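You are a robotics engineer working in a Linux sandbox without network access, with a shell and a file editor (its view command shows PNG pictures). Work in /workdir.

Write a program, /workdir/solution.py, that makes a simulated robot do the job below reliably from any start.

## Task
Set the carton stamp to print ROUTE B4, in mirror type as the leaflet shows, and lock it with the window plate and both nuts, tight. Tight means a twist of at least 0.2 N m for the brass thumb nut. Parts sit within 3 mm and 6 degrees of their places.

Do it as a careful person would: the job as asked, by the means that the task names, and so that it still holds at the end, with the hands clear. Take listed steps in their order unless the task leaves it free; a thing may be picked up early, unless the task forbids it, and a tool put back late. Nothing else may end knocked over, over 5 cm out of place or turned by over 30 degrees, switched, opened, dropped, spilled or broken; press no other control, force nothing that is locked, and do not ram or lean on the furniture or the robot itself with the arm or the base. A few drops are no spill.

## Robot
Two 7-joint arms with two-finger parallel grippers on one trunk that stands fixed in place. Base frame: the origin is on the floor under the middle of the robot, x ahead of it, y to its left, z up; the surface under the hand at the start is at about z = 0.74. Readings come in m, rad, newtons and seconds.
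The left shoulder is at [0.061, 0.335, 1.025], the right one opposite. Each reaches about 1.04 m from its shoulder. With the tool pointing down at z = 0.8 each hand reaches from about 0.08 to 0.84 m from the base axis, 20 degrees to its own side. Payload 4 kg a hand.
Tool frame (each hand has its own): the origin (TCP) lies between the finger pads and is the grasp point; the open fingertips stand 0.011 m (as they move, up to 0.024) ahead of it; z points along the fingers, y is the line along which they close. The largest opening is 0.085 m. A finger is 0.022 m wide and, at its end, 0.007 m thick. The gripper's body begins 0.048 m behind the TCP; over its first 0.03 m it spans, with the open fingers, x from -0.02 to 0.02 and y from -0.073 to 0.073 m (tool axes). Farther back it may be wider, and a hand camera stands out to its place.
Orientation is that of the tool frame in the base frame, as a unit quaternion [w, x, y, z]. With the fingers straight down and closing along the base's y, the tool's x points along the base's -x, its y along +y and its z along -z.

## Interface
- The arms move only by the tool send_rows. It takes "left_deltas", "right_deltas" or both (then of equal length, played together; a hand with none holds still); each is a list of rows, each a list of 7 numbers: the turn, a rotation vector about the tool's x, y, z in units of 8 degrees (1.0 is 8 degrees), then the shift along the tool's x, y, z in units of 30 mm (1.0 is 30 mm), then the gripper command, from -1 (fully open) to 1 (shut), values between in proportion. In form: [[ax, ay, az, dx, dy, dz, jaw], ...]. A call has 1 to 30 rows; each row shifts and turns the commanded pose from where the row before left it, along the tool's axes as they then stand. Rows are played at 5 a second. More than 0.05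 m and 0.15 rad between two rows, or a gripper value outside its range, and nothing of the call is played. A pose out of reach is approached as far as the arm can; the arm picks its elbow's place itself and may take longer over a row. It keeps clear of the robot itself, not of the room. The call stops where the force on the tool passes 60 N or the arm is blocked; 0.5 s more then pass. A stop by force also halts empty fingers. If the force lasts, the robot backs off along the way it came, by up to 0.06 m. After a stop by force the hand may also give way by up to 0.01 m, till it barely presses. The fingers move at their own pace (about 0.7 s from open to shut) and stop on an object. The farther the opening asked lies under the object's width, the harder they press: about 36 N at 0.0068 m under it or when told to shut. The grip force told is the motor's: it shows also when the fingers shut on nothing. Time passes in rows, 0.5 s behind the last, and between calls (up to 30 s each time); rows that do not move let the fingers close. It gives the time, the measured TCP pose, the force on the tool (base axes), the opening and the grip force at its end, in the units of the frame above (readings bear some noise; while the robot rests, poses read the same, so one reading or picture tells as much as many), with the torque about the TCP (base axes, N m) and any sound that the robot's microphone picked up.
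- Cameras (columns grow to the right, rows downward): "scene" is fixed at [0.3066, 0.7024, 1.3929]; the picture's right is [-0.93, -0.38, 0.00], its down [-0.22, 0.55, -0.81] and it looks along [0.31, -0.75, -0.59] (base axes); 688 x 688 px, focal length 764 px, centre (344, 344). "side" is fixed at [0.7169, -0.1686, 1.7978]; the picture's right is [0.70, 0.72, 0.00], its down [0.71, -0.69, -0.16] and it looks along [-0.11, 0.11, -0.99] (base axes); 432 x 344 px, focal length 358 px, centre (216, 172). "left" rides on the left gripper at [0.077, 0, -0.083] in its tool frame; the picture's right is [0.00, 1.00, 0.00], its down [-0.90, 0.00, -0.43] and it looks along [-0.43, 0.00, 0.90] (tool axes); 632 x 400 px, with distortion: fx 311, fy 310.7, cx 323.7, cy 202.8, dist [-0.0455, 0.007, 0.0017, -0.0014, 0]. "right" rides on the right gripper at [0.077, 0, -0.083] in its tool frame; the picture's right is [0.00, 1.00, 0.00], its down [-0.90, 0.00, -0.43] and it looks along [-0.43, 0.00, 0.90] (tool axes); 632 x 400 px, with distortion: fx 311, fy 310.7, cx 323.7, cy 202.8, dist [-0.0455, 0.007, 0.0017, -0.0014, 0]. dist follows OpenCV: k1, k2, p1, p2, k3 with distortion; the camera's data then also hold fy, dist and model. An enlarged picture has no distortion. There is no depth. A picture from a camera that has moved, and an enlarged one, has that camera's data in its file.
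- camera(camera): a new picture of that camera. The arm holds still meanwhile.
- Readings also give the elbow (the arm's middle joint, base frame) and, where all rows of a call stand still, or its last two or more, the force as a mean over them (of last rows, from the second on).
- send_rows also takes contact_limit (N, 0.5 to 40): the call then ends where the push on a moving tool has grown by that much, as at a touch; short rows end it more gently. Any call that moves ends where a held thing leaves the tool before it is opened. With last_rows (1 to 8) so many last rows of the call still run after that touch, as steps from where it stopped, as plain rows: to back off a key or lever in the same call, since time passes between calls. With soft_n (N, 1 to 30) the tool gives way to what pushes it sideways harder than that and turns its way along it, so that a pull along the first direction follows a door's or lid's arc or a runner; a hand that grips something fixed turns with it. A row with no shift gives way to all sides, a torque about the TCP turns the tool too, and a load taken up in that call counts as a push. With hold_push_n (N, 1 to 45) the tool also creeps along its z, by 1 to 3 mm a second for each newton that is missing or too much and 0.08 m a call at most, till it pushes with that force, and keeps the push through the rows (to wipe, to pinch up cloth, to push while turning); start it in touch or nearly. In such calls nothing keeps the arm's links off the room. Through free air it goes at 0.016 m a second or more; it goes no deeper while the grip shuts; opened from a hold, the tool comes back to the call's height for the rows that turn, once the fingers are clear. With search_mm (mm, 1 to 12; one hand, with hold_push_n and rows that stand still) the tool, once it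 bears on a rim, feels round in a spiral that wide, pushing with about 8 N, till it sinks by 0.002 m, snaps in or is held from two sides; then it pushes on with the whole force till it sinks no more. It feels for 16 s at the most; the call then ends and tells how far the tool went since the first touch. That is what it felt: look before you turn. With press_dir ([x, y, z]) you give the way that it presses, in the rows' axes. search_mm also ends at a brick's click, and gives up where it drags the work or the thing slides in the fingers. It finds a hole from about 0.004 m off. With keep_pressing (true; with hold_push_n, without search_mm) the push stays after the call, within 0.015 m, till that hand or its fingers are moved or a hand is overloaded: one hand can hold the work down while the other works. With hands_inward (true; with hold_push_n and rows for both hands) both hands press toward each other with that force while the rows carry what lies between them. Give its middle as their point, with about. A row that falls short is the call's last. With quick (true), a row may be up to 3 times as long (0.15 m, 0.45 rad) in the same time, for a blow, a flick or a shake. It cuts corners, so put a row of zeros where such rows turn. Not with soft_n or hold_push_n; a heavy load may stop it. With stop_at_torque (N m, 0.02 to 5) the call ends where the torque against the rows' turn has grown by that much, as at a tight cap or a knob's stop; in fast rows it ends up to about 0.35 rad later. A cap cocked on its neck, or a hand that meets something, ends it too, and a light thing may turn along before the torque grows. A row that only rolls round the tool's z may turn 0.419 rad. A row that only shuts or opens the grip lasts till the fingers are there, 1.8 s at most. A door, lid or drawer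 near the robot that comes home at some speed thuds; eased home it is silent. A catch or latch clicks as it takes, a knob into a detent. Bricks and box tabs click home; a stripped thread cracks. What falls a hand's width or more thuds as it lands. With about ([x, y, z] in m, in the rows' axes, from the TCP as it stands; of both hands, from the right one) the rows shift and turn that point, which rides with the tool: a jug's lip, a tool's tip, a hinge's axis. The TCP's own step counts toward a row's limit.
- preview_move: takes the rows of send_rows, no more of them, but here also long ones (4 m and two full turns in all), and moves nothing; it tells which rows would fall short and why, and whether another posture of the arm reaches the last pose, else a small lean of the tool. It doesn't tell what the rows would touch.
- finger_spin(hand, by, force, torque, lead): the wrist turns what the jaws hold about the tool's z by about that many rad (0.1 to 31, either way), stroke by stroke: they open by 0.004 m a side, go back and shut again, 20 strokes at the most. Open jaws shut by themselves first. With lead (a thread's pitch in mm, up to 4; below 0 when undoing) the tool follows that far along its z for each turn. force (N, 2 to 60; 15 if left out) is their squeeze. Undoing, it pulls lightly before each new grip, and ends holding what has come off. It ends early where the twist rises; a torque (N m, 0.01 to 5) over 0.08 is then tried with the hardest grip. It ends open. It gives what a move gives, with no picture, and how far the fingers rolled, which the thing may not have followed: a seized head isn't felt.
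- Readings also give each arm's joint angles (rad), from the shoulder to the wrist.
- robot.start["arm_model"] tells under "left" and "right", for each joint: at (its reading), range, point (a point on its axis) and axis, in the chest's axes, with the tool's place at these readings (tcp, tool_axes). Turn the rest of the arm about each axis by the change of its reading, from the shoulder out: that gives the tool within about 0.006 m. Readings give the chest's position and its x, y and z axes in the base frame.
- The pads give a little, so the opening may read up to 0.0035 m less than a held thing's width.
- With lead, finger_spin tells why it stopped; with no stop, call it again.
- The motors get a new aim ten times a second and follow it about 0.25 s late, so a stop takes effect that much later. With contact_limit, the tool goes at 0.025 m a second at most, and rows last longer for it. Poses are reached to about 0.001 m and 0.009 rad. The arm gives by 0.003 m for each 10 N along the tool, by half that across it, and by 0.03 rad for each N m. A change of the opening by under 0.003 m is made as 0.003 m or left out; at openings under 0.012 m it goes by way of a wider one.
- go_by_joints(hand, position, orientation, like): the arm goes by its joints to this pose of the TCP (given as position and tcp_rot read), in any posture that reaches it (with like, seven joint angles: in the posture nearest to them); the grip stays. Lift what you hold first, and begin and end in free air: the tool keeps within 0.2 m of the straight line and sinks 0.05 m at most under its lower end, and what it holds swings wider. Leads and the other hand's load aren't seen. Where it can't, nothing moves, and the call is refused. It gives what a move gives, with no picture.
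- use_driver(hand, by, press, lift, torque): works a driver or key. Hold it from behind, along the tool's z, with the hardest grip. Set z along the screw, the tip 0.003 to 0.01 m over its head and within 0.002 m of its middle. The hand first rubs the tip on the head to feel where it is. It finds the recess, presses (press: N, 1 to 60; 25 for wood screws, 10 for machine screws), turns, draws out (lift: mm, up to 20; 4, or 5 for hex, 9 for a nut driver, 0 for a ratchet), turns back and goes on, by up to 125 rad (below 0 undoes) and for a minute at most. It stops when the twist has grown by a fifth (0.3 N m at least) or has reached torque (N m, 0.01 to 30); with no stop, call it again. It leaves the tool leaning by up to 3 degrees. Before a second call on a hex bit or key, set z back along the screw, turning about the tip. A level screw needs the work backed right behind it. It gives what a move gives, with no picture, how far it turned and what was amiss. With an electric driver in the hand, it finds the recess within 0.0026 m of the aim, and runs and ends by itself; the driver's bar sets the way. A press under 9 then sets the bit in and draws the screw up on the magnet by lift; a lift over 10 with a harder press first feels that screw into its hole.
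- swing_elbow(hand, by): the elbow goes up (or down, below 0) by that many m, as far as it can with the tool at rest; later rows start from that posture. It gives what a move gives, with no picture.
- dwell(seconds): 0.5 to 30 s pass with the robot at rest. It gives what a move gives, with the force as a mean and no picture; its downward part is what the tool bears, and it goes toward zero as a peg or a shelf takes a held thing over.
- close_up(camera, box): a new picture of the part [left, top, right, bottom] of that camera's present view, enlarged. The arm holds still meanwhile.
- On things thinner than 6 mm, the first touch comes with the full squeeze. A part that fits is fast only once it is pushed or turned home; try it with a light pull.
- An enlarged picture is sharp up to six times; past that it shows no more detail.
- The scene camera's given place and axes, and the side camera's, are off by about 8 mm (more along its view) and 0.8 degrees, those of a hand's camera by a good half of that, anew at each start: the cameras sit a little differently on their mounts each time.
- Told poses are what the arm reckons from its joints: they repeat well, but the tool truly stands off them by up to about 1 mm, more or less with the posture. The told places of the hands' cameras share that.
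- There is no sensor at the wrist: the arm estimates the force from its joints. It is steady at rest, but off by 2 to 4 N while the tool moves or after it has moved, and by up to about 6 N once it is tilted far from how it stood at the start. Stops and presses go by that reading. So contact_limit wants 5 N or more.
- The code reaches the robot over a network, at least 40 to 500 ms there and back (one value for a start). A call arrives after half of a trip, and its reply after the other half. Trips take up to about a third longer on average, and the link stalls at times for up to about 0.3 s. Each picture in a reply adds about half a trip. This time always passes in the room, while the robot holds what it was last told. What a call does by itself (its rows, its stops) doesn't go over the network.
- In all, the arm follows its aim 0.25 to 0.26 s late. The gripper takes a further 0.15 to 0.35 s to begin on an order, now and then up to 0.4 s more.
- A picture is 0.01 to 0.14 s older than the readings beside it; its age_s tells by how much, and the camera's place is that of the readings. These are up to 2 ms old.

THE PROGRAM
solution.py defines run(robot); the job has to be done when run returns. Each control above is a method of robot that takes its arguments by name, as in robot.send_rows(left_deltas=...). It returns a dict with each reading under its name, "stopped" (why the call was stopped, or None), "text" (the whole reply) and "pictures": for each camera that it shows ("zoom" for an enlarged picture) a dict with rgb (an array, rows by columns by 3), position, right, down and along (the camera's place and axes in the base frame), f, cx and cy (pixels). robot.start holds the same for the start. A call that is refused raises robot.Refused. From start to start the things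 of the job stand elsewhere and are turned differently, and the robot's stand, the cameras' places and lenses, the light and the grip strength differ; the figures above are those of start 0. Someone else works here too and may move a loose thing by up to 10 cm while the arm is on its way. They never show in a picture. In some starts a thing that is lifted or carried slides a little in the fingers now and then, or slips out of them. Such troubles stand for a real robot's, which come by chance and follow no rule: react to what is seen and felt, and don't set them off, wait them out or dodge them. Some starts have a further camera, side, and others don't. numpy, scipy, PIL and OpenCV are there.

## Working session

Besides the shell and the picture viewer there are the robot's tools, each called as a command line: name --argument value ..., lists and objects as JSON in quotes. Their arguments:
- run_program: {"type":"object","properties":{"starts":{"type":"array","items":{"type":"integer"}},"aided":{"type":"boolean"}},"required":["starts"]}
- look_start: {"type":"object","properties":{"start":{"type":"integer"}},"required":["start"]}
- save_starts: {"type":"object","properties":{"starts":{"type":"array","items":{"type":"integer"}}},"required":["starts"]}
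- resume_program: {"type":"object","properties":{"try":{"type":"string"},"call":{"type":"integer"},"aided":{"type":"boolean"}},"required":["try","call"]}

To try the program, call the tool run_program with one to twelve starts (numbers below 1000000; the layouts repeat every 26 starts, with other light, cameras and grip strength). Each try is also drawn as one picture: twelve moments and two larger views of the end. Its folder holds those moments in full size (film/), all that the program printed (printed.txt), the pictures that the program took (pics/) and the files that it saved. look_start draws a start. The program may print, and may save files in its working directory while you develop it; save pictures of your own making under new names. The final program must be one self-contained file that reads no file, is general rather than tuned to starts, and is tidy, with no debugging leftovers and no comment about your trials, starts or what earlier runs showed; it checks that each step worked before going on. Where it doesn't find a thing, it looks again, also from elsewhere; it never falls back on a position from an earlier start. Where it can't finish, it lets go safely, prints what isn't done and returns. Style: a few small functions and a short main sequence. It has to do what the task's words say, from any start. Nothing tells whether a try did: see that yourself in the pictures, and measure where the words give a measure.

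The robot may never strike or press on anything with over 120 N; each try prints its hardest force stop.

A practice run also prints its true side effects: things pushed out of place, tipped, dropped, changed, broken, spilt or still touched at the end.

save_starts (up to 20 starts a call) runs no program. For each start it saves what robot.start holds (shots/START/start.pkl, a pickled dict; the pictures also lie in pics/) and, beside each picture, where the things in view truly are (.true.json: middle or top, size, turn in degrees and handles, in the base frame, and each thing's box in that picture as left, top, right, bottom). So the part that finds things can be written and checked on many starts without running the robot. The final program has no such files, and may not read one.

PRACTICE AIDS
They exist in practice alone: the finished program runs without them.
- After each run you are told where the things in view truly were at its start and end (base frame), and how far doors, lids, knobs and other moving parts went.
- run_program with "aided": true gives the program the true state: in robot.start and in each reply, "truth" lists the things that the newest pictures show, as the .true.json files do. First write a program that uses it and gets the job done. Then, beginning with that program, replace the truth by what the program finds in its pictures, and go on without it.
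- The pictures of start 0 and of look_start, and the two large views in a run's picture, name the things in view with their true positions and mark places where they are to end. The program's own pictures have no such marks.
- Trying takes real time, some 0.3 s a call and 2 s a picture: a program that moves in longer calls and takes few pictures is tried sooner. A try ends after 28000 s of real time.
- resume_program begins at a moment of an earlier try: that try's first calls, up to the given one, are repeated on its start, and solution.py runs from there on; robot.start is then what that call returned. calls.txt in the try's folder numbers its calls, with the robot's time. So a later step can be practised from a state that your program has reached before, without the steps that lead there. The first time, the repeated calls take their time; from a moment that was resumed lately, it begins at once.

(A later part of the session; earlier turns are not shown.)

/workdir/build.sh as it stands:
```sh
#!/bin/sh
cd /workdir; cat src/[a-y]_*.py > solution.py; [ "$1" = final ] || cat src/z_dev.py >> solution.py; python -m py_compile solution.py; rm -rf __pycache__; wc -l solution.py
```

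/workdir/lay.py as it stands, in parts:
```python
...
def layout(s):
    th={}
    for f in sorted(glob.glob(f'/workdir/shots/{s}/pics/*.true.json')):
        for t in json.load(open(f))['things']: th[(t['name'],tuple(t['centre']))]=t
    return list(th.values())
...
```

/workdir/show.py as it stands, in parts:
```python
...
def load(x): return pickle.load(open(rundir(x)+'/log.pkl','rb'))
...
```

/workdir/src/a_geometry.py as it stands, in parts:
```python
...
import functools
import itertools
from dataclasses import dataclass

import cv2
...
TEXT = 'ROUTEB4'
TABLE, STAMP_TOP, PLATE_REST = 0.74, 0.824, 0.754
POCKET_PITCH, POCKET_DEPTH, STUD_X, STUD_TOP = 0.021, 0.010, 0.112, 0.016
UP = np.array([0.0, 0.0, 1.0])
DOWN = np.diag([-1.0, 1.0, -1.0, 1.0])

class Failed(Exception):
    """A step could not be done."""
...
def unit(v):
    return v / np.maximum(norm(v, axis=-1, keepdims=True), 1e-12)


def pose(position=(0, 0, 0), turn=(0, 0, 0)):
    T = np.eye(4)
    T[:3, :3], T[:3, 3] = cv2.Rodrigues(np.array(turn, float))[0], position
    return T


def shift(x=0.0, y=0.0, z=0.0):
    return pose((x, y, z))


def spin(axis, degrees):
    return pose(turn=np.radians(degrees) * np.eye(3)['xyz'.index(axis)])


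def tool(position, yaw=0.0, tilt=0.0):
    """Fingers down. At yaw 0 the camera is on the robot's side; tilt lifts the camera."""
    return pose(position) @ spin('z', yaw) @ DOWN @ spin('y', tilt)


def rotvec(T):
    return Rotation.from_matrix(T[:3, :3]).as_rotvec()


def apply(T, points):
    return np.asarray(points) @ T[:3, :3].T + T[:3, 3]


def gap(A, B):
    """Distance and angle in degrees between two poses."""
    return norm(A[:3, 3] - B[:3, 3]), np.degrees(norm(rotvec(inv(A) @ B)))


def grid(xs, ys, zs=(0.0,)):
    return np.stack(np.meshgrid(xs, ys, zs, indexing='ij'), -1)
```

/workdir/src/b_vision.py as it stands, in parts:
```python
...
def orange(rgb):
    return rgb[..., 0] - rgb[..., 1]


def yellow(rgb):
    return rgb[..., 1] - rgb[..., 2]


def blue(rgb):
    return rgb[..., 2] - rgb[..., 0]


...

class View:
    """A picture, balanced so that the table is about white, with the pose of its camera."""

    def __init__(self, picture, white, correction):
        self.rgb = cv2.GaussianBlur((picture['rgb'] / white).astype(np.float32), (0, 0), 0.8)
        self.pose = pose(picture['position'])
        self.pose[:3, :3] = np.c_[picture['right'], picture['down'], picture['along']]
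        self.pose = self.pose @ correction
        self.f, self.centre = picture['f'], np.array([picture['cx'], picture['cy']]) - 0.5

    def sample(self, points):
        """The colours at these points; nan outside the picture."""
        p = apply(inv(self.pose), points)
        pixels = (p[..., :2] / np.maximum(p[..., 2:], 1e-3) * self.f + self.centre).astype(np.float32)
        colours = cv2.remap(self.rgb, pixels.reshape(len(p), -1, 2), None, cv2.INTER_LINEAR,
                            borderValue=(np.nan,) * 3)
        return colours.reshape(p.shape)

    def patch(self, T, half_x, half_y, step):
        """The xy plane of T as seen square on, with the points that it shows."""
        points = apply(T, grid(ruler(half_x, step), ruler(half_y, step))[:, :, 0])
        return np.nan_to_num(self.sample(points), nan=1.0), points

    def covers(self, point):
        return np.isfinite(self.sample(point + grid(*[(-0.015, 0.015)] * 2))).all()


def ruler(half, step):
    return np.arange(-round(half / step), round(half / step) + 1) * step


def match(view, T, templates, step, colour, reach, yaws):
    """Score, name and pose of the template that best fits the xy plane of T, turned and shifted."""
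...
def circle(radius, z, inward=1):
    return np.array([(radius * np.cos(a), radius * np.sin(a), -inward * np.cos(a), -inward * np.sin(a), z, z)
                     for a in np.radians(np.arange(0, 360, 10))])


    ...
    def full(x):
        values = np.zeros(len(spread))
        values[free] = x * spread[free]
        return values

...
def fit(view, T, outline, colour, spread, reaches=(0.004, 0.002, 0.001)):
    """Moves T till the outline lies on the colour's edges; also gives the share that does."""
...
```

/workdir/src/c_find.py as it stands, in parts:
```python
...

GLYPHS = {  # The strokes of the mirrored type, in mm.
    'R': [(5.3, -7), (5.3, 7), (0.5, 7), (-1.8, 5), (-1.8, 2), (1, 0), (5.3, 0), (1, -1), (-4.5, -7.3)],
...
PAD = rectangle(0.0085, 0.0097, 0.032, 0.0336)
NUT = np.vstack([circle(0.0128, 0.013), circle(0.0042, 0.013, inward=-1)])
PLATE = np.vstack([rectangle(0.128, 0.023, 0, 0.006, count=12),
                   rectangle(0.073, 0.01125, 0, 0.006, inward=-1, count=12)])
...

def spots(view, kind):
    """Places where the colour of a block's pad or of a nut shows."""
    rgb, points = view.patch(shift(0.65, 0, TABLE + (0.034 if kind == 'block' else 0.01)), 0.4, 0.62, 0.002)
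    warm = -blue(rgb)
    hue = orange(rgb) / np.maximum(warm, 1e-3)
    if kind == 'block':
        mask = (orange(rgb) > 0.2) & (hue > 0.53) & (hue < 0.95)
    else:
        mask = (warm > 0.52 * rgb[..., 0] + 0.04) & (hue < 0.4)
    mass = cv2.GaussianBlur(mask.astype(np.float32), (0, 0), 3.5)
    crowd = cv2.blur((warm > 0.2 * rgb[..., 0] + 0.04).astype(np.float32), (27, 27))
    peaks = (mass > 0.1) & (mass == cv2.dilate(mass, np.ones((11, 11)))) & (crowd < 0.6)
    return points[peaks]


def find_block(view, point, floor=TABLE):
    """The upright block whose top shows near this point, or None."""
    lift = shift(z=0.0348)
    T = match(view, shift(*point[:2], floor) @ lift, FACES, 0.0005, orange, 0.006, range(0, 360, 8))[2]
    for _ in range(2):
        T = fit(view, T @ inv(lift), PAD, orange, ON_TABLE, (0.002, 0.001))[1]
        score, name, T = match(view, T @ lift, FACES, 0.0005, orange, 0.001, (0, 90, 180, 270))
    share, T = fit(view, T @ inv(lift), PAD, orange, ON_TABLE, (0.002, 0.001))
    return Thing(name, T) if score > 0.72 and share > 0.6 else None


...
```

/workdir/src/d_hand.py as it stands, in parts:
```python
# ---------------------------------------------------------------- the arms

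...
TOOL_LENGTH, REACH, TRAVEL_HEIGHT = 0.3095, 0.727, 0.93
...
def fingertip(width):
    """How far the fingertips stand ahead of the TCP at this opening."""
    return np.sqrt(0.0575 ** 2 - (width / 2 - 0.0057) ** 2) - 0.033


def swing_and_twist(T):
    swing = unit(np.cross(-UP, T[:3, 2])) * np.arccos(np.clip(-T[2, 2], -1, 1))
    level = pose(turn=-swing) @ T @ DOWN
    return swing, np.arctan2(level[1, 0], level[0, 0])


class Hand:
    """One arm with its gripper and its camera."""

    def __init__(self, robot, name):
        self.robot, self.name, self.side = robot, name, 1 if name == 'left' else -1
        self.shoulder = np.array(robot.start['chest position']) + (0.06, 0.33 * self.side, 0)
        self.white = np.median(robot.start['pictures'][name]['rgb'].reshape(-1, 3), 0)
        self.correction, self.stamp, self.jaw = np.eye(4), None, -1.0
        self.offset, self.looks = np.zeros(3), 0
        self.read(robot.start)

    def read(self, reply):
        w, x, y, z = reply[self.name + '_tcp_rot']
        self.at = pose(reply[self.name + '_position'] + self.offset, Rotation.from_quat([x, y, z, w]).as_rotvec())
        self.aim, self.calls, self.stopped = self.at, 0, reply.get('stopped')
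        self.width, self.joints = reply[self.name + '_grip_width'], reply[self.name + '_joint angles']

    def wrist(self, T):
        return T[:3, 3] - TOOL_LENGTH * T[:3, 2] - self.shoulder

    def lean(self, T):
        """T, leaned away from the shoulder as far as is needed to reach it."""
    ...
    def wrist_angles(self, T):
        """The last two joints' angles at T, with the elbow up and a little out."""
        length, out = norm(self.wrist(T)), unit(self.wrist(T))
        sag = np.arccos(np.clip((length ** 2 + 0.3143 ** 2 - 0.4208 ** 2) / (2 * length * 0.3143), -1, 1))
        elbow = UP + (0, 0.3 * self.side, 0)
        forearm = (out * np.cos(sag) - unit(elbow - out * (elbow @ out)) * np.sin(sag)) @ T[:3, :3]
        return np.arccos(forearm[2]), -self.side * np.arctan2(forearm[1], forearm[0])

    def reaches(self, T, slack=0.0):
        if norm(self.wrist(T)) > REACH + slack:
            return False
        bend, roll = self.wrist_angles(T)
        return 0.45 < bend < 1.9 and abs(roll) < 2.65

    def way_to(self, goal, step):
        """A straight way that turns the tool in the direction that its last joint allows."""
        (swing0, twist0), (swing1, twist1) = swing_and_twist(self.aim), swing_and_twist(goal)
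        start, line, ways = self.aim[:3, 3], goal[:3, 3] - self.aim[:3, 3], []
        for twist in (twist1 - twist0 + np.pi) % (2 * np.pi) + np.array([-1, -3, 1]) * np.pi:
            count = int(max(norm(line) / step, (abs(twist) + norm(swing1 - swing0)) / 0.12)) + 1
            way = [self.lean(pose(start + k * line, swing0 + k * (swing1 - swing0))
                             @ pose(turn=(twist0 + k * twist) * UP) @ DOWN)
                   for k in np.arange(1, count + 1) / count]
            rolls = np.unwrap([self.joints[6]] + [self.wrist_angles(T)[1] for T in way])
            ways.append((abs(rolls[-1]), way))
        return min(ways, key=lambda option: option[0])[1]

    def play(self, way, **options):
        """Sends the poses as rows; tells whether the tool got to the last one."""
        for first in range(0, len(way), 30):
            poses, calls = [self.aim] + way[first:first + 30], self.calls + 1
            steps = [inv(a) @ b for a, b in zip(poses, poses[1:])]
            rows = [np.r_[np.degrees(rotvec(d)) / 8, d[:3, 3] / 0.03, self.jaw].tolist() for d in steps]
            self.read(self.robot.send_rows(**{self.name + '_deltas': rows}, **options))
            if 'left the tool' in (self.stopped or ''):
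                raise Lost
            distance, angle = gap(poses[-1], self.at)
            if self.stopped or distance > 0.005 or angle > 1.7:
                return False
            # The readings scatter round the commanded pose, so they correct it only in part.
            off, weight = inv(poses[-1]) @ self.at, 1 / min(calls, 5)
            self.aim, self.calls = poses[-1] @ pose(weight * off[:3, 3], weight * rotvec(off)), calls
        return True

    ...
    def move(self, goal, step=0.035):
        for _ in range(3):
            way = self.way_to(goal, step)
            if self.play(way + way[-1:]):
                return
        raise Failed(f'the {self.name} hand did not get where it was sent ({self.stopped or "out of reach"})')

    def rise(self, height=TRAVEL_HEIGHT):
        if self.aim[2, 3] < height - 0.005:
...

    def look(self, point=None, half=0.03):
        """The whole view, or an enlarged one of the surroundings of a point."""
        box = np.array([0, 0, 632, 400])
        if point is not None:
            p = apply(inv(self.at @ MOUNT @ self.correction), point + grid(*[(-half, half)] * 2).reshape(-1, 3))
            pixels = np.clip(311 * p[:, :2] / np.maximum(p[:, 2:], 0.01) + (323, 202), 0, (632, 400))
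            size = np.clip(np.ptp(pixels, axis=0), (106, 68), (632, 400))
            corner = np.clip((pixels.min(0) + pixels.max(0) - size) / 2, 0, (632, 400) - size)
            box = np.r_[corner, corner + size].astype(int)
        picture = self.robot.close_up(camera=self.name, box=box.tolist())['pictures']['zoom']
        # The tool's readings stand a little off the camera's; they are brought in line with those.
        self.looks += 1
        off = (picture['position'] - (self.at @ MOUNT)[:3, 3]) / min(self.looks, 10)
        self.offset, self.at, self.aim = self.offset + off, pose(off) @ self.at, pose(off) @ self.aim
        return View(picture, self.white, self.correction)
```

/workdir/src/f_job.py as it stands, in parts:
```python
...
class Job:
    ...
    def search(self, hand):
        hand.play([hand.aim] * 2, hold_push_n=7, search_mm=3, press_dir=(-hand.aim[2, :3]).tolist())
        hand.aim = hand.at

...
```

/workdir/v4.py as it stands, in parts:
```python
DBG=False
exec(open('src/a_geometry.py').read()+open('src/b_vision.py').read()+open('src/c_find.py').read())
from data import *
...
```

View /workdir/m.png

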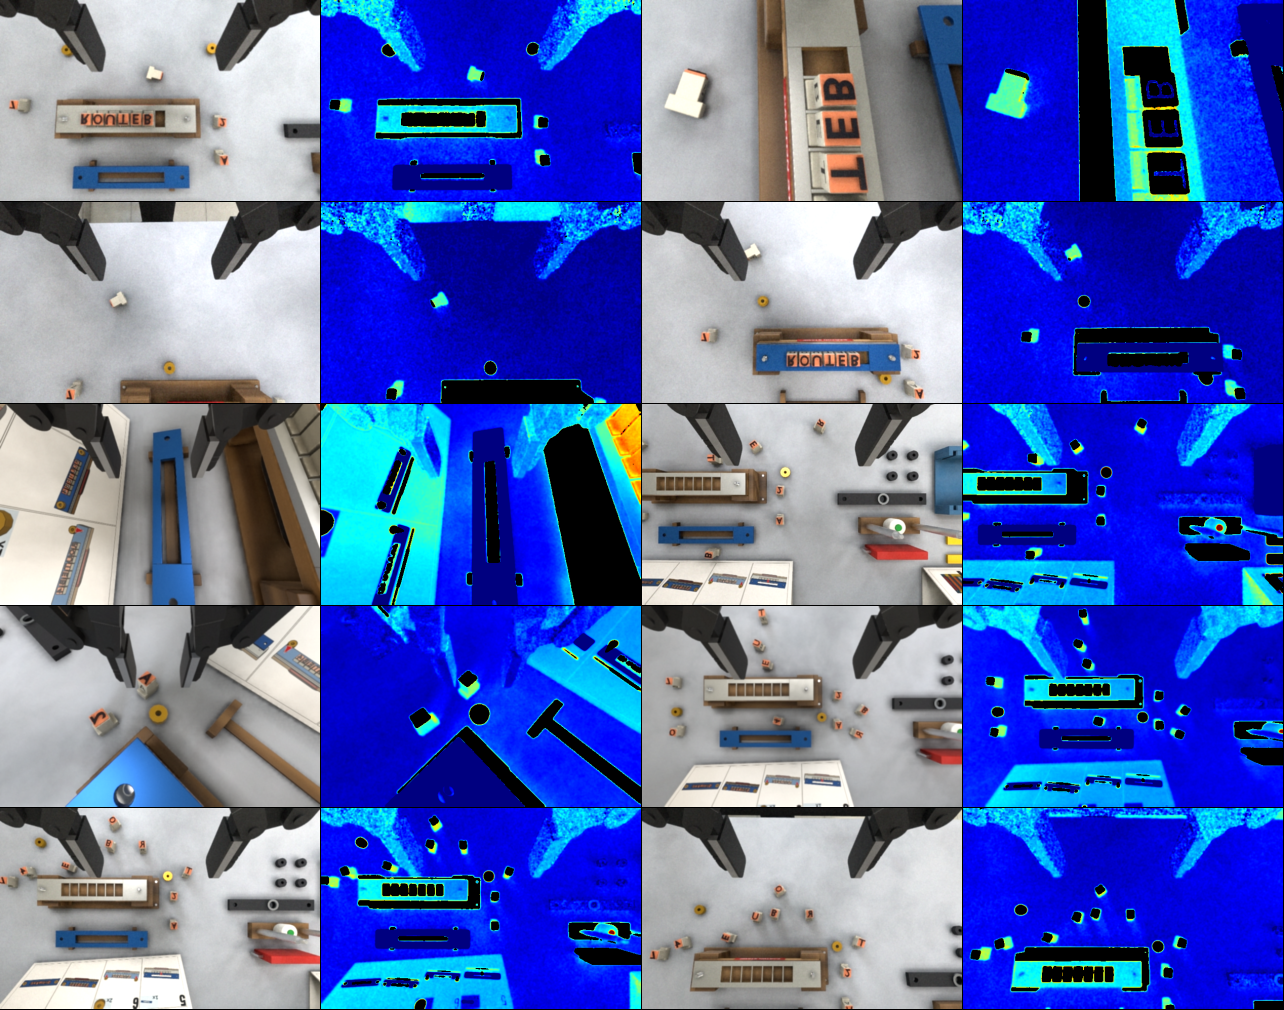

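```bash
cd /workdir && cp -r src tmp/src_v1 && python - <<'EOF'
p='src/a_geometry.py'; s=open(p).read()
s=s.replace('''POCKET_PITCH, POCKET_DEPTH, STUD_X, STUD_TOP = 0.021, 0.010, 0.112, 0.016
''','''POCKET_PITCH, POCKET_DEPTH, STUD_X, STUD_TOP = 0.021, 0.010, 0.112, 0.016
PLATE_SEAT, NUT_SEAT, THREAD_PITCH, TIGHT = 0.002, 0.008, 1.25, 0.35
''')
s=s.replace('''def grid(xs, ys, zs=(0.0,)):
    return np.stack(np.meshgrid(xs, ys, zs, indexing='ij'), -1)

''','''def slant(T):
    """Degrees between the pose's z axis and the upright."""
    return np.degrees(np.arccos(np.clip(T[2, 2], -1, 1)))


def ruler(half, step):
    return np.arange(-round(half / step), round(half / step) + 1) * step


def grid(xs, ys, zs=(0.0,)):
    return np.stack(np.meshgrid(xs, ys, zs, indexing='ij'), -1)


def box(half_x, half_y, low, high, T=np.eye(4)):
    """The eight corners of a box."""
    return apply(T, grid((-half_x, half_x), (-half_y, half_y), (low, high)).reshape(8, 3))


SHAPES = {
    'block': np.array([box(0.009, 0.015, 0, 0.012), box(0.009, 0.01, 0.012, 0.032), box(0.0085, 0.0097, 0.032, 0.036)]),
    'nut': np.array([box(0.0127, 0.0034, 0, 0.013, spin('z', angle)) for angle in range(0, 180, 30)]),
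    'plate': np.array([box(0.0275, 0.023, 0, 0.006, shift(x)) for x in (0.1005, -0.1005)]
                      + [box(0.073, 0.0059, 0, 0.006, shift(y=y)) for y in (0.0171, -0.0171)]),
}


def kind_of(name):
    return name if name in SHAPES else 'block'


@dataclass(eq=False)
class Thing:
    """A block, named after its type if that is known, a nut or the plate."""
    name: str
    pose: np.ndarray
    fallen: bool = False
    placed: bool = False
    front_known: bool = False

    @property
    def kind(self):
        return kind_of(self.name)

    @property
    def corners(self):
        return apply(self.pose, SHAPES[self.kind])

    @property
    def middle(self):
        return self.corners.mean((0, 1))

''')
open(p,'w').write(s)

p='src/b_vision.py'; s=open(p).read()
s=s.replace('''def ruler(half, step):
    return np.arange(-round(half / step), round(half / step) + 1) * step


''','')
s=s.replace('''class View:''','''def shows(rgb, what):
    """Where the colour is that of a block's rubber pad, or of a whole block, a nut or the plate."""
    level, warm = rgb.mean(-1) + 0.05, -blue(rgb)
    hue = orange(rgb) / np.maximum(warm, 1e-3)
    pad = (orange(rgb) > 0.2) & (hue > 0.53) & (hue < 0.95)
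    beige = (yellow(rgb) > 0.085 * level) & (warm < 0.35 * level) & (hue < 0.42) & (level > 0.25)
    brass = (warm > 0.52 * rgb[..., 0] + 0.04) & (hue < 0.4)
    return {'pad': pad, 'block': pad | beige, 'nut': brass, 'plate': warm < -0.5 * level}[what]


class View:''')
s=s.replace('''    def patch(self, T, half_x, half_y, step):''','''    def patch(self, T, half_x, half_y, step, outside=1.0):''')
s=s.replace('nan=1.0), points','nan=outside), points')
s=s.replace('''
    def covers(self, point):
        return np.isfinite(self.sample(point + grid(*[(-0.015, 0.015)] * 2))).all()
''','')
open(p,'w').write(s)

p='src/c_find.py'; s=open(p).read()
s=s[s.index('GLYPHS = {'):]
a=s.index('def spots('); b=s.index('def find_block(')
s=s[:a]+'''def peaks(mask, blur, least):
    mass = cv2.GaussianBlur(mask.astype(np.float32), (0, 0), blur)
    return (mass > least) & (mass == cv2.dilate(mass, np.ones((3 * blur, 3 * blur))))


def spots(view, kind):
    """Places where the pad of an upright block, or a nut, seems to show."""
    what, height = ('pad', 0.034) if kind == 'block' else ('nut', 0.01)
    rgb, points = view.patch(shift(0.65, 0, TABLE + height), 0.4, 0.62, 0.002)
    woody = cv2.blur((-blue(rgb) > 0.2 * rgb[..., 0] + 0.04).astype(np.float32), (27, 27))
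    return points[peaks(shows(rgb, what), 4, 0.09) & (woody < 0.6)]


'''+s[b:]
a=s.index('# ---------------------------------------------------------------- the arms')
s=s[:a]+'''def slid(view, thing, offsets):
    """A thing that may have moved straight up or down: how well it is seen, and its pose."""
    outline, colour = {'block': (PAD, orange), 'nut': (NUT, yellow), 'plate': (PLATE, blue)}[thing.kind]
    found = [fit(view, shift(z=z) @ thing.pose, outline, colour, (0, 0, 0.005, 0, 0, 0), (0.002, 0.001))
             for z in offsets]
    return max(found, key=lambda option: option[0])


class Sketch:
    """A view's votes for a kind of thing, on the xy plane of T: 1 its colour, -1 another, 0 unknown."""

    def __init__(self, view, T, half, step, kind):
        rgb, self.points = view.patch(T, *half, step, outside=0)
        rgb = cv2.GaussianBlur(rgb, (0, 0), 0.7)
        self.votes = np.where(shows(rgb, kind), 1.0, -1.0 * (rgb.mean(-1) > 0.2))
        self.into, self.step = inv(T), step
        self.camera = apply(self.into, view.pose[:3, 3])

    def cover(self, corners):
        """The part of the sketch that these boxes take up."""
        rays = apply(self.into, corners) - self.camera
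        on_plane = (self.camera - rays * self.camera[2] / rays[..., 2:])[..., :2]
        pixels = on_plane / self.step + (np.array(self.votes.shape) - 1) / 2
        mask = np.zeros(self.votes.shape, np.uint8)
        for part in np.int32(pixels[..., ::-1] * 16).copy():
            cv2.fillConvexPoly(mask, cv2.convexHull(part), 1, shift=4)
        return mask.view(bool)

    def contrast(self, corners):
        """2 where the boxes fill a patch of the colour exactly."""
        inside = self.cover(corners)
        rim = cv2.dilate(inside.view(np.uint8), np.ones((9, 9))).view(bool) & ~inside
        return sum(sign * self.votes[part].sum() / (abs(self.votes[part]).sum() + 0.1 * part.sum() + 1)
                   for sign, part in ((1, inside), (-1, rim)))


LIES = {'block': [spin('x', 0), spin('y', 90), spin('x', 104), spin('x', 180), spin('y', 60), spin('y', 120)],
        'nut': [spin('x', angle) for angle in (0, 45, 90)],
        'plate': [spin('x', angle) for angle in (0, 30, 60, 90)]}


def find_fallen(sketches, kind, point):
    """The pose, however it lies, in which a thing near this point best fills its colour in all sketches."""
    middle = SHAPES[kind].mean((0, 1))
    shape, random = SHAPES[kind] - middle, np.random.default_rng(0)
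    size = np.ptp(shape.reshape(-1, 3), axis=0)

    def score(T):
        corners = apply(T, shape)
        sunk = max(TABLE - 0.001 - corners[..., 2].min(), 0)
        return sum(sketch.votes[sketch.cover(corners)].sum() for sketch in sketches) - sunk * 3e5

    def climb(T, tries, step):
        best = score(T)
        for _ in range(tries):
            x = random.normal(0, step, 6) * (random.random(6) < 0.4)
            moved = pose(x[:3]) @ T @ pose(turn=x[3:] * 2 / np.hypot(np.roll(size, 1), np.roll(size, 2)))
            if (tried := score(moved)) > best:
                best, T = tried, moved
        return best, T

    for lies, yaws in ((LIES[kind][:2], range(0, 180, 30)), (LIES[kind], range(0, 360, 20))):
        poses = [pose(point) @ spin('z', yaw) @ lie for lie in lies for yaw in yaws]
        for keep, tries, step in ((12, 40, 0.004), (4, 150, 0.002), (1, 300, 0.0008)):
            ranked = sorted((climb(T, tries, step) for T in poses), key=lambda found: -found[0])
            poses = [T for _, T in ranked[:keep]]
        point = poses[0][:3, 3]
    T = poses[0] @ spin('x', 180 * (kind != 'block' and slant(poses[0]) > 90)) @ pose(-middle)
    thing = Thing(kind, T, fallen=True)
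    contrast = np.median([sketch.contrast(thing.corners) for sketch in sketches])
    note('fallen', kind, contrast, thing.middle, slant(T))
    return thing if contrast > 1.1 else None


'''+s[a:]
open(p,'w').write(s)

p='src/d_hand.py'; s=open(p).read()
s=s.replace("self.offset, self.looks = np.zeros(3), 0","self.offset, self.looks, self.load = np.zeros(3), 0, None")
s=s.replace('''def swing_and_twist(T):
    swing = unit(np.cross(-UP, T[:3, 2])) * np.arccos(np.clip(-T[2, 2], -1, 1))
    level = pose(turn=-swing) @ T @ DOWN
    return swing, np.arctan2(level[1, 0], level[0, 0])
''','''def swing_and_twist(T):
    swing = unit(np.cross(-UP, T[:3, 2])) * np.arccos(np.clip(-T[2, 2], -1, 1))
    level = pose(turn=-swing) @ T @ DOWN
    return swing, np.arctan2(level[1, 0], level[0, 0])


def swung(position, swing, twist):
    return pose(position, swing) @ pose(turn=twist * UP) @ DOWN


def eased(T, most):
    """The tool pose T with its lean cut down to so many radians."""
    swing, twist = swing_and_twist(T)
    return swung(T[:3, 3], unit(swing) * min(norm(swing), most), twist)
''')
s=s.replace('''            way = [self.lean(pose(start + k * line, swing0 + k * (swing1 - swing0))
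                             @ pose(turn=(twist0 + k * twist) * UP) @ DOWN)
''','''            way = [self.lean(swung(start + k * line, swing0 + k * (swing1 - swing0), twist0 + k * twist))
''')
s=s.replace('''            if 'left the tool' in (self.stopped or ''):
                raise Lost
''','''            if self.load and ('left the tool' in self.stopped or self.width < self.load.grasp.width - 0.004):
                raise Lost
''')
s=s.replace("self.at, 0, reply.get('stopped')","self.at, 0, reply.get('stopped') or ''")
s=s.replace('''            if self.play(way + way[-1:]):
                return
''','''            if self.play(way + way[-1:]):
                return
            if 'force' in self.stopped or 'blocked' in self.stopped:
                break
''')
s=s.replace('''    def look(self, point=None''','''    def spin(self, by, torque):
        """Turns the nut between the fingers; gives the twist that stopped it, or 0."""
        lead = THREAD_PITCH if by > 0 else -THREAD_PITCH
        self.read(self.robot.finger_spin(hand=self.name, by=by, lead=lead, torque=torque))
        self.jaw = 1 - 2 * self.width / 0.085
        told = re.search(r'([\\d.]+) N m', self.stopped)
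        return float(told[1]) if told else torque * ('twist' in self.stopped)

    def look(self, point=None''')
open(p,'w').write(s)
p='src/a_geometry.py'; s=open(p).read()
s=s.replace("import itertools\n","import itertools\nimport re\n")
open(p,'w').write(s)
EOF
cat > src/e_plan.py <<'EOF'
# ---------------------------------------------------------------- room and grasps

def solid(T, half_x, half_y, top):
    """An obstacle: a box in the frame T that is open downward."""
    return inv(T), np.array([half_x, half_y, top])


def solids_of(thing):
    solids = []
    for corners in thing.corners:
        middle, size, angle = cv2.minAreaRect(np.float32(corners[:, :2] * 1000))
        T = shift(*np.divide(middle, 1000)) @ spin('z', angle)
        solids.append(solid(T, *np.divide(size, 2000), corners[:, 2].max()))
    return solids


def solids_of_stamp(stamp):
    solids = [solid(stamp, 0.158, 0.045, -0.076), solid(stamp, 0.130, 0.026, 0)]
    for side in (1, -1):
        solids += [solid(stamp @ shift(0.1155 * side), 0.026, 0.037, -0.018),
                   solid(stamp @ shift(STUD_X * side), 0.005, 0.005, STUD_TOP)]
    return solids


def clearances(points, solids):
    """For each point, about how far it is from the nearest solid; below 0 inside."""
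    least = np.full(points.shape[:-1], np.inf)
    for into, size in solids:
        x, y, z = np.moveaxis(apply(into, points), -1, 0)
        least = np.minimum(least, np.maximum(np.maximum(abs(x) - size[0], abs(y) - size[1]), z - size[2]))
    return least


@functools.cache
def gripper_points(width):
    """Points on the fingers, their links, the body, the cameras and the wrist, in the tool frame."""
    h, t = width * 500, fingertip(width) * 1000
    profile = np.array([(20, 0, -48), (17, h - 1, t - 40), (11, h, t - 38), (11, h, t), (11, h + 7.5, t),
                        (11, h + 7.5, t - 6), (9, h + 14, t - 6.5), (14, h + 14, t - 39), (14, h + 32, t - 48),
                        (14, 68, -72), (20, 68, -95)])
    line = np.linspace(profile[:-1], profile[1:], 6).reshape(-1, 3)
    points = [line * (across, side, 1) for across in (-1, 0, 1) for side in (-1, 1)]
    for x0, x1, y, z0, z1 in [(-54, -30, 15, -122, -84), (65, 98, 22, -115, -83), (-38, 38, 38, -200, -102),
                              (38, 78, 46, -165, -139), (-46, 46, 46, -310, -200)]:
        points.append(grid(np.linspace(x0, x1, 4), np.linspace(-y, y, 4), np.linspace(z0, z1, 4)).reshape(-1, 3))
    return np.vstack(points) / 1000


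@dataclass
class Grasp:
    """The tool's pose in a thing's frame as it closes, and once the pads have squared the thing."""
    closing: np.ndarray
    holding: np.ndarray
    width: float
    opening: float
    cost: float


def pinches(thing, middle, axis, width, depths, asides=(0,), tilts=range(-54, 55, 6), rolls=(0,), skews=(0,), cost=0):
    """Grasps across two faces, in mm and degrees. Both fingers reach the depth below the faces' middle."""
    up = thing.pose[2, :3]
    if abs(up @ axis) > 0.6:
        return
    down = unit(np.multiply(axis, up @ axis) - up)
    frame = pose(np.divide(middle, 1000))
    frame[:3, :3] = np.c_[np.cross(axis, down), axis, down]
    for flip, depth, aside, tilt, roll in itertools.product((0, 180), depths, asides, tilts, rolls):
        tip = depth + width / 2 * abs(np.tan(np.radians(roll))) - 11 * abs(np.sin(np.radians(tilt)))
        T = spin('z', flip) @ shift(aside / 1000, 0, tip / 1000) @ spin('x', roll) @ spin('y', tilt)
        T = T @ shift(z=-fingertip(width / 1000))
        poor = cost + (depths[0] - depth) / 2 + 1.5 * (aside / (max(map(abs, asides)) or 1)) ** 2 + abs(roll) / 4
        for skew, spare in itertools.product(skews, (13, 8)):
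            opening = (width + spare + abs(skew) / 4) / 1000
            yield Grasp(frame @ spin('z', skew) @ T, frame @ T, width / 1000, opening, poor + (spare < 10))


def grasps(thing):
    """Gives the grasps that can bring the thing to its place, and all others."""
    X, Y, Z = np.eye(3)
    if thing.kind == 'nut':
        found = [grasp for angle in range(0, 180, 15) for grasp in
                 pinches(thing, (0, 0, 6.5), spin('z', angle)[:3, 0], 25.5, (3.5, 0), tilts=range(-48, 49, 8))]
        return [grasp for grasp in found if slant(grasp.holding) > 179], found
    if thing.kind == 'plate':
        # A far plate is reached by rolling the tool.
        across = list(pinches(thing, (0, 0, 3), Y, 46, (6, 4.5, 3, 2), (0, 15, 30), (0, 8, 16, 24), range(-18, 19)))
        bars = [grasp for y in (17, -17) for grasp in
                pinches(thing, (0, y, 3), Y, 12, (2, 0.5, -1), (0,), (0, 12, 24), range(-24, 25, 4), cost=3)]
        return across, across + bars
    head = [grasp for grasp in pinches(thing, (0, 0, 24), Y, 20, (7, 3), (0, 3, -3, 6, -6))
            if apply(grasp.holding, gripper_points(0.02)[:360])[:, 2].min() > 0.0143]
    others = [*pinches(thing, (0, 0, 24), X, 18, (7, 3), (0, 3, -3, 6, -6)),
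              *pinches(thing, (0, 0, 24), X, 18, (7, 3), skews=(15, -15), cost=1.5),
              *pinches(thing, (0, 0, 6), Y, 30, (6, 3, 0), cost=2),
              *pinches(thing, (0, 0, 18), Z, 36, (6, 3, 0), cost=2)]
    return [grasp for grasp in head if slant(grasp.holding) > 148], head + others


class Bench:
    """What is known of the things on the table."""

    def __init__(self):
        self.things, self.missed = [], []
        self.stamp, self.rest, self.leaflet, self.leaflet_score = None, None, None, 0.6

    def named(self, name):
        return [thing for thing in self.things if thing.name == name and not thing.placed]

    def forget(self, thing):
        self.things = [other for other in self.things if other is not thing]

    def note(self, new):
        """Enters a sighting in place of what was known of that thing or of that spot."""
        for old in [old for old in self.things if not old.placed]:
            if norm(old.middle - new.middle) < 0.012 or old.name == new.name and new.name not in ('nut', 'block'):
                self.forget(old)
        self.things.append(new)

    def solids(self, stamp, but=None):
        solids = solids_of_stamp(stamp)
        if self.leaflet is not None:
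            solids.append(solid(self.leaflet @ spin('x', -28) @ shift(y=0.1), 0.215, 0.1, 0.33))
        if self.rest is not None:
            solids += [solid(self.rest @ shift(x), 0.007, 0.033, 0) for x in (0.086, -0.086)]
            solids.append(solid(self.rest, 0.086, 0.006, 0))
        return solids + [part for thing in self.things if thing is not but for part in solids_of(thing)]

    def in_sight(self, points, camera, but=None):
        rays = np.linspace(points, camera, 60)[2:40]
        return clearances(rays, self.solids(self.stamp, but)).min(0) > 0

    def sketch(self, view, T, half, step, kind):
        """A sketch without the things of that kind that are known already."""
        sketch = Sketch(view, T, half, step, kind)
        for thing in self.things:
            if thing.kind == kind:
                known = sketch.cover(thing.middle + 1.15 * (thing.corners - thing.middle))
                sketch.votes[known] = 0
        return sketch

    def strays(self, view, kind):
        """Places where a view shows a kind's colour though no such thing is known there."""
        sketch = self.sketch(view, shift(0.65, 0, TABLE + 0.008), (0.4, 0.6), 0.002, kind)
        blur, least = (20, 0.07) if kind == 'plate' else (4, 0.3)
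        places = []
        for point in sketch.points[peaks(sketch.votes > 0, blur, least)]:
            ray = np.linspace(point, view.pose[:3, 3], 100)
            place = ray[np.flatnonzero(np.r_[True, clearances(ray[1:], self.solids(self.stamp)) < 0.005])[-1]]
            if self.leaflet is None or apply(inv(self.leaflet), place)[1] < 0:
                places.append(place)
        return places

    def pose_cost(self, hand, T, widths, solids, budget):
        """Infinite where the hand would not reach or not fit; else higher the more awkward it is."""
        if not hand.reaches(T, 0.02):
            return np.inf
        cost = (slant(T @ DOWN) / 28) ** 2 + (hand.wrist_angles(T)[1] / 2.2) ** 4
        cost += (max(norm(hand.wrist(T)) - REACH + 0.005, 0) / 0.005) ** 2
        if cost > budget:
            return np.inf
        points = apply(hand.lean(T), np.vstack([gripper_points(width) for width in widths]))
        if points[:, 2].min() < TABLE + 0.0005 or (room := clearances(points, solids).min()) < 0.0015:
            return np.inf
        # Beyond the ground that the job's things stand on, the room is not known.
        hull = ConvexHull([thing.pose[:2, 3] for thing in self.things] + [T[:2, 3], (0.3, 0.4), (0.3, -0.4)])
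        astray = (points[points[:, 2] < 0.91, :2] @ hull.equations[:, :2].T + hull.equations[:, 2]).max()
        cost += 6 * sum(distance < 0.012 and angle < 25 for distance, angle in (gap(T, old) for old in self.missed))
        return cost + max(0.007 - room, 0) / 0.001 + max(astray - 0.055, 0) / 0.01

    def free_spots(self, thing, facing):
        """Costs and poses for setting a thing down in front of the stamp, upright if that can be done."""
        solids, plate = self.solids(self.stamp, thing), thing.kind == 'plate'
        foot = (PLATE if plate else circle(0.01, 0))[:, [0, 1, 4]] @ self.stamp[:3, :3].T
        places = grid(np.arange(0.44, 0.6, 0.02), ruler(0.16, 0.02), [TABLE]).reshape(-1, 3)
        room = np.minimum(clearances(places[:, None] + foot, solids).min(1), 0.06)
        room -= 0.05 * norm(places[:, :2] - (0.52, 0), axis=1)
        best = [places[np.where(half, room, -1).argmax()] for half in (places[:, 1] > 0, places[:, 1] < 0)]
        lies = [(0, np.eye(4))]
        if thing.fallen:
            lies += [(6, spin('y', 90)), (6, spin('y', -90))] if thing.kind == 'block' else [(0, spin('x', 180))]
            lies += [] if plate else [(10, pose(turn=rotvec(thing.pose)))]
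        spots = []
        for place, (cost, lie), yaw in itertools.product(best, lies, range(0, 360, 180 if plate else 30)):
            T = pose(place, rotvec(self.stamp)) @ spin('z', yaw) @ lie
            T[2, 3] += TABLE - apply(T, SHAPES[thing.kind])[..., 2].min()
            # A lying thing is best stood up with its top toward the robot.
            cost += 2 + 2 * T[0, 2] if cost else gap(T, thing.pose if plate else facing)[1] / (20 if plate else 180)
            spots.append((cost, T))
        return spots

    def plan(self, hands, thing, places):
        """Hand, grasp and goal: one of places(hand) if a grasp suits both ends, else a free spot."""
        direct, indirect = (sorted(options, key=lambda grasp: grasp.cost) for options in grasps(thing))
        spots = [(5 + cost, T) for cost, T in self.free_spots(thing, places(hands[0])[0])]
        raised = shift(z=0.016 if thing.kind == 'plate' else 0)
        best, chosen = np.inf, None
        for final, hand in itertools.product((False,) if thing.fallen else (True, False), hands):
            goals = [(0, T) for T in places(hand)] if final else spots
            solids, least = self.solids(hand.stamp, thing), min(cost for cost, _ in goals)
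            for grasp in direct if final else indirect:
                if grasp.cost + least > best:
                    break
                cost = grasp.cost + self.pose_cost(hand, thing.pose @ grasp.closing, [grasp.opening], solids,
                                                   best - least - grasp.cost)
                for extra, goal in goals if cost + least < best else ():
                    total = cost + extra + self.pose_cost(hand, raised @ goal @ grasp.holding,
                                                          [grasp.width, grasp.opening], solids, best - cost - extra)
                    if total < best:
                        best, chosen = total, Load(hand, thing, grasp, goal, final)
        if chosen is None:
            self.forget(thing)
            raise Failed(f'no hand can get at {thing.name}')
        note('plan', thing.name, chosen.hand.name, chosen.final, best, chosen.grasp.width, slant(thing.pose @ chosen.grasp.closing @ DOWN), slant(chosen.goal), thing.middle)
        return chosen


@dataclass
class Load:
    """A thing to be carried to a goal; inside is its pose in the tool's frame once it is held."""
    hand: Hand
    thing: Thing
    grasp: Grasp
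    goal: np.ndarray
    final: bool
    inside: np.ndarray = None


EOF
cat > p1.py <<'EOF'
import sys,time,builtins
builtins.note=lambda *a: LOG.append(a)
LOG=[]
from solution import *
from lay import layout
import pickle
N={'letter r':'R','letter o':'O','letter u':'U','letter t':'T','letter e':'E','letter b':'B','figure four':'4','figure seven':'7','figure two':'2','letter a':'A','brass':'nut','window':'plate'}
class R: pass
def setup(s):
    r=R(); r.start=pickle.load(open(f'shots/{s}/start.pkl','rb')); hands=[Hand(r,'left'),Hand(r,'right')]; b=Bench(); L=layout(s)
    for t in L:
        c=t['centre']
        if t['name']=='carton stamp': b.stamp=shift(c[0],c[1],STAMP_TOP)@spin('z',t['yaw'])
        if t['name']=='leaflet': b.leaflet=shift(c[0],c[1],TABLE)@spin('z',t['yaw'])@shift(y=-0.07)
        for k,v in N.items():
            if t['name'].startswith(k): b.things.append(Thing(v,shift(c[0],c[1],t['foot_top_z'][0])@spin('z',t['yaw'])))
    for n,d in (('7',(-0.03,-0.26,-95)),('2',(0.01,0.2,-96)),('A',(0.09,0.2,-88))):
        if not b.named(n): b.things.append(Thing(n,shift(b.stamp[0,3]+d[0],b.stamp[1,3]+d[1],TABLE)@spin('z',d[2])))
    b.rest=b.named('plate')[0].pose
    if b.leaflet is None: b.leaflet=b.stamp@shift(0,0.18,TABLE-STAMP_TOP)
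    for h in hands: h.stamp=b.stamp
    return hands,b
if __name__=='__main__':
  for s in sys.argv[1:]:
    hands,b=setup(s); out=[]; t0=time.time()
    steps=[(c,[b.stamp@shift((3-i)*POCKET_PITCH,0,-0.01)]) for i,c in enumerate(TEXT)]+[('plate',[b.stamp@shift(z=0.002)])]+[('nut',[b.stamp@shift(STUD_X*k,0,STUD_TOP)@spin('z',y) for y in range(0,360,30)]) for k in(1,-1)]
    for name,goals in steps:
        if not b.named(name): out.append(name+'?'); continue
        th=min(b.named(name),key=lambda t:gap(t.pose,goals[0])[0])
        for k in range(3):
            try: l=b.plan(hands,th,lambda h:goals)
            except Failed: out.append(name+'!!FAIL'); break
            a=LOG[-1]; ex=''
            if name=='plate':
                P=apply(l.hand.lean(th.pose@l.grasp.closing),gripper_points(0.046)[:360]); side=apply(inv(th.pose),P)[:,1]>0
                ex=' z%.0f/%.0f'%tuple((P[m,2].min()-TABLE)*1000 for m in(side,~side))
            if a[4]>2.5 or not l.final: out.append('%s%s%s%.0f/%.0f%s'%(name[0],'' if l.final else '>',l.hand.name[0],a[4],a[6],ex))
            th.pose=l.goal
            if l.final: th.placed=True; break
    print(s,' '.join(out),'%.0fs'%(time.time()-t0),flush=True)
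EOF
cp src/f_job.py tmp/f_job_old.py; ./build.sh final; (python p1.py 0 1 2 3 4 5 6 7 8 9 10 11 12 > a.txt 2>&1 & python p1.py 13 14 15 16 17 18 19 20 21 22 23 24 25 > b.txt 2>&1; wait); cat a.txt b.txt
```

```text
1042 solution.py
Traceback (most recent call last):
  File "/workdir/p1.py", line 31, in <module>
    try: l=b.plan(hands,th,lambda h:goals)
           ~~~~~~^^^^^^^^^^^^^^^^^^^^^^^^^
  File "/workdir/solution.py", line 733, in plan
    direct, indirect = (sorted(options, key=lambda grasp: grasp.cost) for options in grasps(thing))
                                                                                     ~~~~~~^^^^^^^
  File "/workdir/solution.py", line 620, in grasps
    if thing.kind == 'nut':
       ^^^^^^^^^^
AttributeError: 'Thing' object has no attribute 'kind'
Traceback (most recent call last):
  File "/workdir/p1.py", line 31, in <module>
    try: l=b.plan(hands,th,lambda h:goals)
           ~~~~~~^^^^^^^^^^^^^^^^^^^^^^^^^
  File "/workdir/solution.py", line 733, in plan
    direct, indirect = (sorted(options, key=lambda grasp: grasp.cost) for options in grasps(thing))
                                                                                     ~~~~~~^^^^^^^
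  File "/workdir/solution.py", line 620, in grasps
    if thing.kind == 'nut':
       ^^^^^^^^^^
AttributeError: 'Thing' object has no attribute 'kind'Traceback (most recent call last):
  File "<stdin>", line 105, in <module>
ValueError: substring not found
```

```bash
cd /workdir && python - <<'EOF'
p='src/c_find.py'; s=open(p).read()
s='# ---------------------------------------------------------------- finding things\n\n'+s[s.index('GLYPHS = {'):]
a=s.index('def spots('); b=s.index('def find_block(')
s=s[:a]+'''def peaks(mask, blur, least):
    mass = cv2.GaussianBlur(mask.astype(np.float32), (0, 0), blur)
    return (mass > least) & (mass == cv2.dilate(mass, np.ones((3 * blur, 3 * blur))))


def spots(view, kind):
    """Places where the pad of an upright block, or a nut, seems to show."""
    what, height = ('pad', 0.034) if kind == 'block' else ('nut', 0.01)
    rgb, points = view.patch(shift(0.65, 0, TABLE + height), 0.4, 0.62, 0.002)
    woody = cv2.blur((-blue(rgb) > 0.2 * rgb[..., 0] + 0.04).astype(np.float32), (27, 27))
    return points[peaks(shows(rgb, what), 4, 0.09) & (woody < 0.6)]


'''+s[b:]
s=s.rstrip()+'\n\n\n'+'''def slid(view, thing, offsets):
    """A thing that may have moved straight up or down: how well it is seen, and its pose."""
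    outline, colour = {'block': (PAD, orange), 'nut': (NUT, yellow), 'plate': (PLATE, blue)}[thing.kind]
    found = [fit(view, shift(z=z) @ thing.pose, outline, colour, (0, 0, 0.005, 0, 0, 0), (0.002, 0.001))
             for z in offsets]
    return max(found, key=lambda option: option[0])


class Sketch:
    """A view's votes for a kind of thing, on the xy plane of T: 1 its colour, -1 another, 0 unknown."""

    def __init__(self, view, T, half, step, kind):
        rgb, self.points = view.patch(T, *half, step, outside=0)
        rgb = cv2.GaussianBlur(rgb, (0, 0), 0.7)
        self.votes = np.where(shows(rgb, kind), 1.0, -1.0 * (rgb.mean(-1) > 0.2))
        self.into, self.step = inv(T), step
        self.camera = apply(self.into, view.pose[:3, 3])

    def cover(self, corners):
        """The part of the sketch that these boxes take up."""
        rays = apply(self.into, corners) - self.camera
        on_plane = (self.camera - rays * self.camera[2] / rays[..., 2:])[..., :2]
        pixels = on_plane / self.step + (np.array(self.votes.shape) - 1) / 2
        mask = np.zeros(self.votes.shape, np.uint8)
        for part in np.int32(pixels[..., ::-1] * 16).copy():
            cv2.fillConvexPoly(mask, cv2.convexHull(part), 1, shift=4)
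        return mask.view(bool)

    def contrast(self, corners):
        """2 where the boxes fill a patch of the colour exactly."""
        inside = self.cover(corners)
        rim = cv2.dilate(inside.view(np.uint8), np.ones((9, 9))).view(bool) & ~inside
        return sum(sign * self.votes[part].sum() / (abs(self.votes[part]).sum() + 0.1 * part.sum() + 1)
                   for sign, part in ((1, inside), (-1, rim)))


LIES = {'block': [spin('x', 0), spin('y', 90), spin('x', 104), spin('x', 180), spin('y', 60), spin('y', 120)],
        'nut': [spin('x', angle) for angle in (0, 45, 90)],
        'plate': [spin('x', angle) for angle in (0, 30, 60, 90)]}


def find_fallen(sketches, kind, point):
    """The pose, however it lies, in which a thing near this point best fills its colour in all sketches."""
    middle = SHAPES[kind].reshape(-1, 3).max(0) * UP / 2
    shape, random = SHAPES[kind] - middle, np.random.default_rng(0)
    size = np.ptp(shape.reshape(-1, 3), axis=0)
    levers = np.hypot(np.roll(size, 1), np.roll(size, 2)) / 2

    def score(T):
        corners = apply(T, shape)
        sunk = max(TABLE - 0.001 - corners[..., 2].min(), 0)
        return sum(sketch.votes[sketch.cover(corners)].sum() for sketch in sketches) - sunk * 3e5

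    def climb(T, tries, step):
        best = score(T)
        for _ in range(tries):
            x = random.normal(0, step, 6) * (random.random(6) < 0.4)
            moved = pose(x[:3]) @ T @ pose(turn=x[3:] / levers)
            if (tried := score(moved)) > best:
                best, T = tried, moved
        return best, T

    for lies, yaws in ((LIES[kind][:2], range(0, 180, 15)), (LIES[kind], range(0, 360, 20))):
        poses = [pose(point) @ spin('z', yaw) @ lie for lie in lies for yaw in yaws]
        for keep, tries, step in ((12, 40, 0.004), (4, 150, 0.002), (1, 300, 0.0008)):
            ranked = sorted((climb(T, tries, step) for T in poses), key=lambda found: -found[0])
            poses = [T for _, T in ranked[:keep]]
        point = poses[0][:3, 3]
    T = poses[0] @ spin('x', 180 * (kind != 'block' and slant(poses[0]) > 90)) @ pose(-middle)
    thing = Thing(kind, T, fallen=True)
    contrast = np.median([sketch.contrast(thing.corners) for sketch in sketches])
    note('fallen', kind, contrast, thing.middle, slant(T))
    return thing if contrast > 1.1 else None


'''
open(p,'w').write(s)

p='src/d_hand.py'; s=open(p).read()
s=s.replace("self.offset, self.looks = np.zeros(3), 0","self.offset, self.looks, self.load = np.zeros(3), 0, None")
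s=s.replace('''    return swing, np.arctan2(level[1, 0], level[0, 0])
''','''    return swing, np.arctan2(level[1, 0], level[0, 0])


def swung(position, swing, twist):
    return pose(position, swing) @ pose(turn=twist * UP) @ DOWN


def eased(T, most):
    """The tool pose T with its lean cut down to so many radians."""
    swing, twist = swing_and_twist(T)
    return swung(T[:3, 3], unit(swing) * min(norm(swing), most), twist)
''')
s=s.replace('''            way = [self.lean(pose(start + k * line, swing0 + k * (swing1 - swing0))
                             @ pose(turn=(twist0 + k * twist) * UP) @ DOWN)
''','''            way = [self.lean(swung(start + k * line, swing0 + k * (swing1 - swing0), twist0 + k * twist))
''')
s=s.replace('''            if 'left the tool' in (self.stopped or ''):
                raise Lost
''','''            if self.load and ('left the tool' in self.stopped or self.width < self.load.grasp.width - 0.004):
                raise Lost
''')
s=s.replace("self.at, 0, reply.get('stopped')","self.at, 0, reply.get('stopped') or ''")
s=s.replace('''            if self.play(way + way[-1:]):
                return
''','''            if self.play(way + way[-1:]):
                return
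            if 'force' in self.stopped or 'blocked' in self.stopped:
                break
''')
s=s.replace('''    def look(self, point=None''','''    def spin(self, by, torque):
        """Turns the nut between the fingers; gives the angle, and the twist that stopped it or 0."""
        lead = THREAD_PITCH if by > 0 else -THREAD_PITCH
        reply = self.robot.finger_spin(hand=self.name, by=by, lead=lead, torque=torque)
        self.read(reply)
        self.jaw = 1 - 2 * self.width / 0.085
        told = re.search(r'([\\d.]+) N m', self.stopped)
        return reply['fingers rolled'], float(told[1]) if told else torque * ('twist' in self.stopped)

    def look(self, point=None''')
open(p,'w').write(s)
p='src/a_geometry.py'; s=open(p).read()
s=s.replace("import itertools\n","import itertools\nimport re\n")
s=s.replace("        return self.corners.mean((0, 1))","        return apply(self.pose, SHAPES[self.kind][..., 2].max() / 2 * UP)")
open(p,'w').write(s)
p='src/c_find.py'; s=open(p).read()
s=s.replace("middle = SHAPES[kind].reshape(-1, 3).max(0) * UP / 2","middle = SHAPES[kind][..., 2].max() / 2 * UP")
open(p,'w').write(s)
EOF
./build.sh final; (python p1.py 0 1 2 3 4 5 6 7 8 9 10 11 12 > a.txt 2>&1 & python p1.py 13 14 15 16 17 18 19 20 21 22 23 24 25 > b.txt 2>&1; wait); cat a.txt b.txt
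```

```text
1130 solution.py
0 Tl4/0 E>r7/18 pr5/18 z11/4 4s
1 Ul3/24 Tl3/0 El3/18 4>r6/6 pl9/28 z15/2 nr4/0 4s
2 Rl4/6 O>r7/12 pl3/11 z11/4 3s
3 Or4/18 Bl5/30 pr3/11 z11/4 3s
4 O>r6/6 Tl4/6 4>r5/0 pl9/28 z15/2 nr4/0 nl9/0 5s
5 Tl3/6 4>r5/6 pl4/18 z11/3 5s
6 Ur4/18 Tl3/18 pr3/11 z11/4 3s
7 Or3/0 Ur4/0 Tl4/12 Bl3/12 4>r6/6 pr12/28 z15/1 4s
8 Rl3/18 Ul5/18 Tl3/12 E>r6/6 pl3/11 z11/4 4s
9 R>l7/18 Or3/0 Ur5/0 Tl3/6 4r5/6 pr3/11 z11/4 4s
10 O>r9/0 Ur5/0 T>l7/6 E>r6/12 pl4/18 z11/4 6s
11 E>r10/24 Bl3/0 pl3/11 z11/4 3s
12 T>l13/30 Bl3/18 4l4/6 pl4/18 z11/3 4s
13 Er3/0 Bl5/0 4>r5/6 pl4/18 z11/3 4s
14 Ul6/0 pr5/18 z11/4 4s
15 Or3/0 Er4/6 4>r6/12 pl4/18 z11/3 4s
16 Tl4/12 El5/6 pl3/11 z11/4 3s
17 O>l6/6 Tl3/12 4>r6/12 pl9/28 z15/2 nr4/0 4s
18 Or4/6 Ur5/0 T>l5/6 Bl4/6 pl4/18 z11/3 3s
19 Ur3/6 Er4/0 B>l7/18 4l4/6 pl4/18 z11/4 4s
20 U>r7/18 T>l6/0 E>r6/12 Bl4/0 4l3/18 pl3/11 z11/4 6s
21 Er4/6 Bl4/0 pr3/11 z11/4 3s
22 U>r5/0 E>r9/0 Bl5/0 4>r6/12 pl4/18 z11/3 6s
23 T>r7/0 4r3/0 pr5/18 z11/4 5s
24 Tl3/0 Er5/0 4>r12/24 pl4/18 z11/3 nl3/0 4s
25 R>l7/18 Ur5/6 Tl3/6 Bl3/6 4r5/0 pr5/18 z11/4 4s
```

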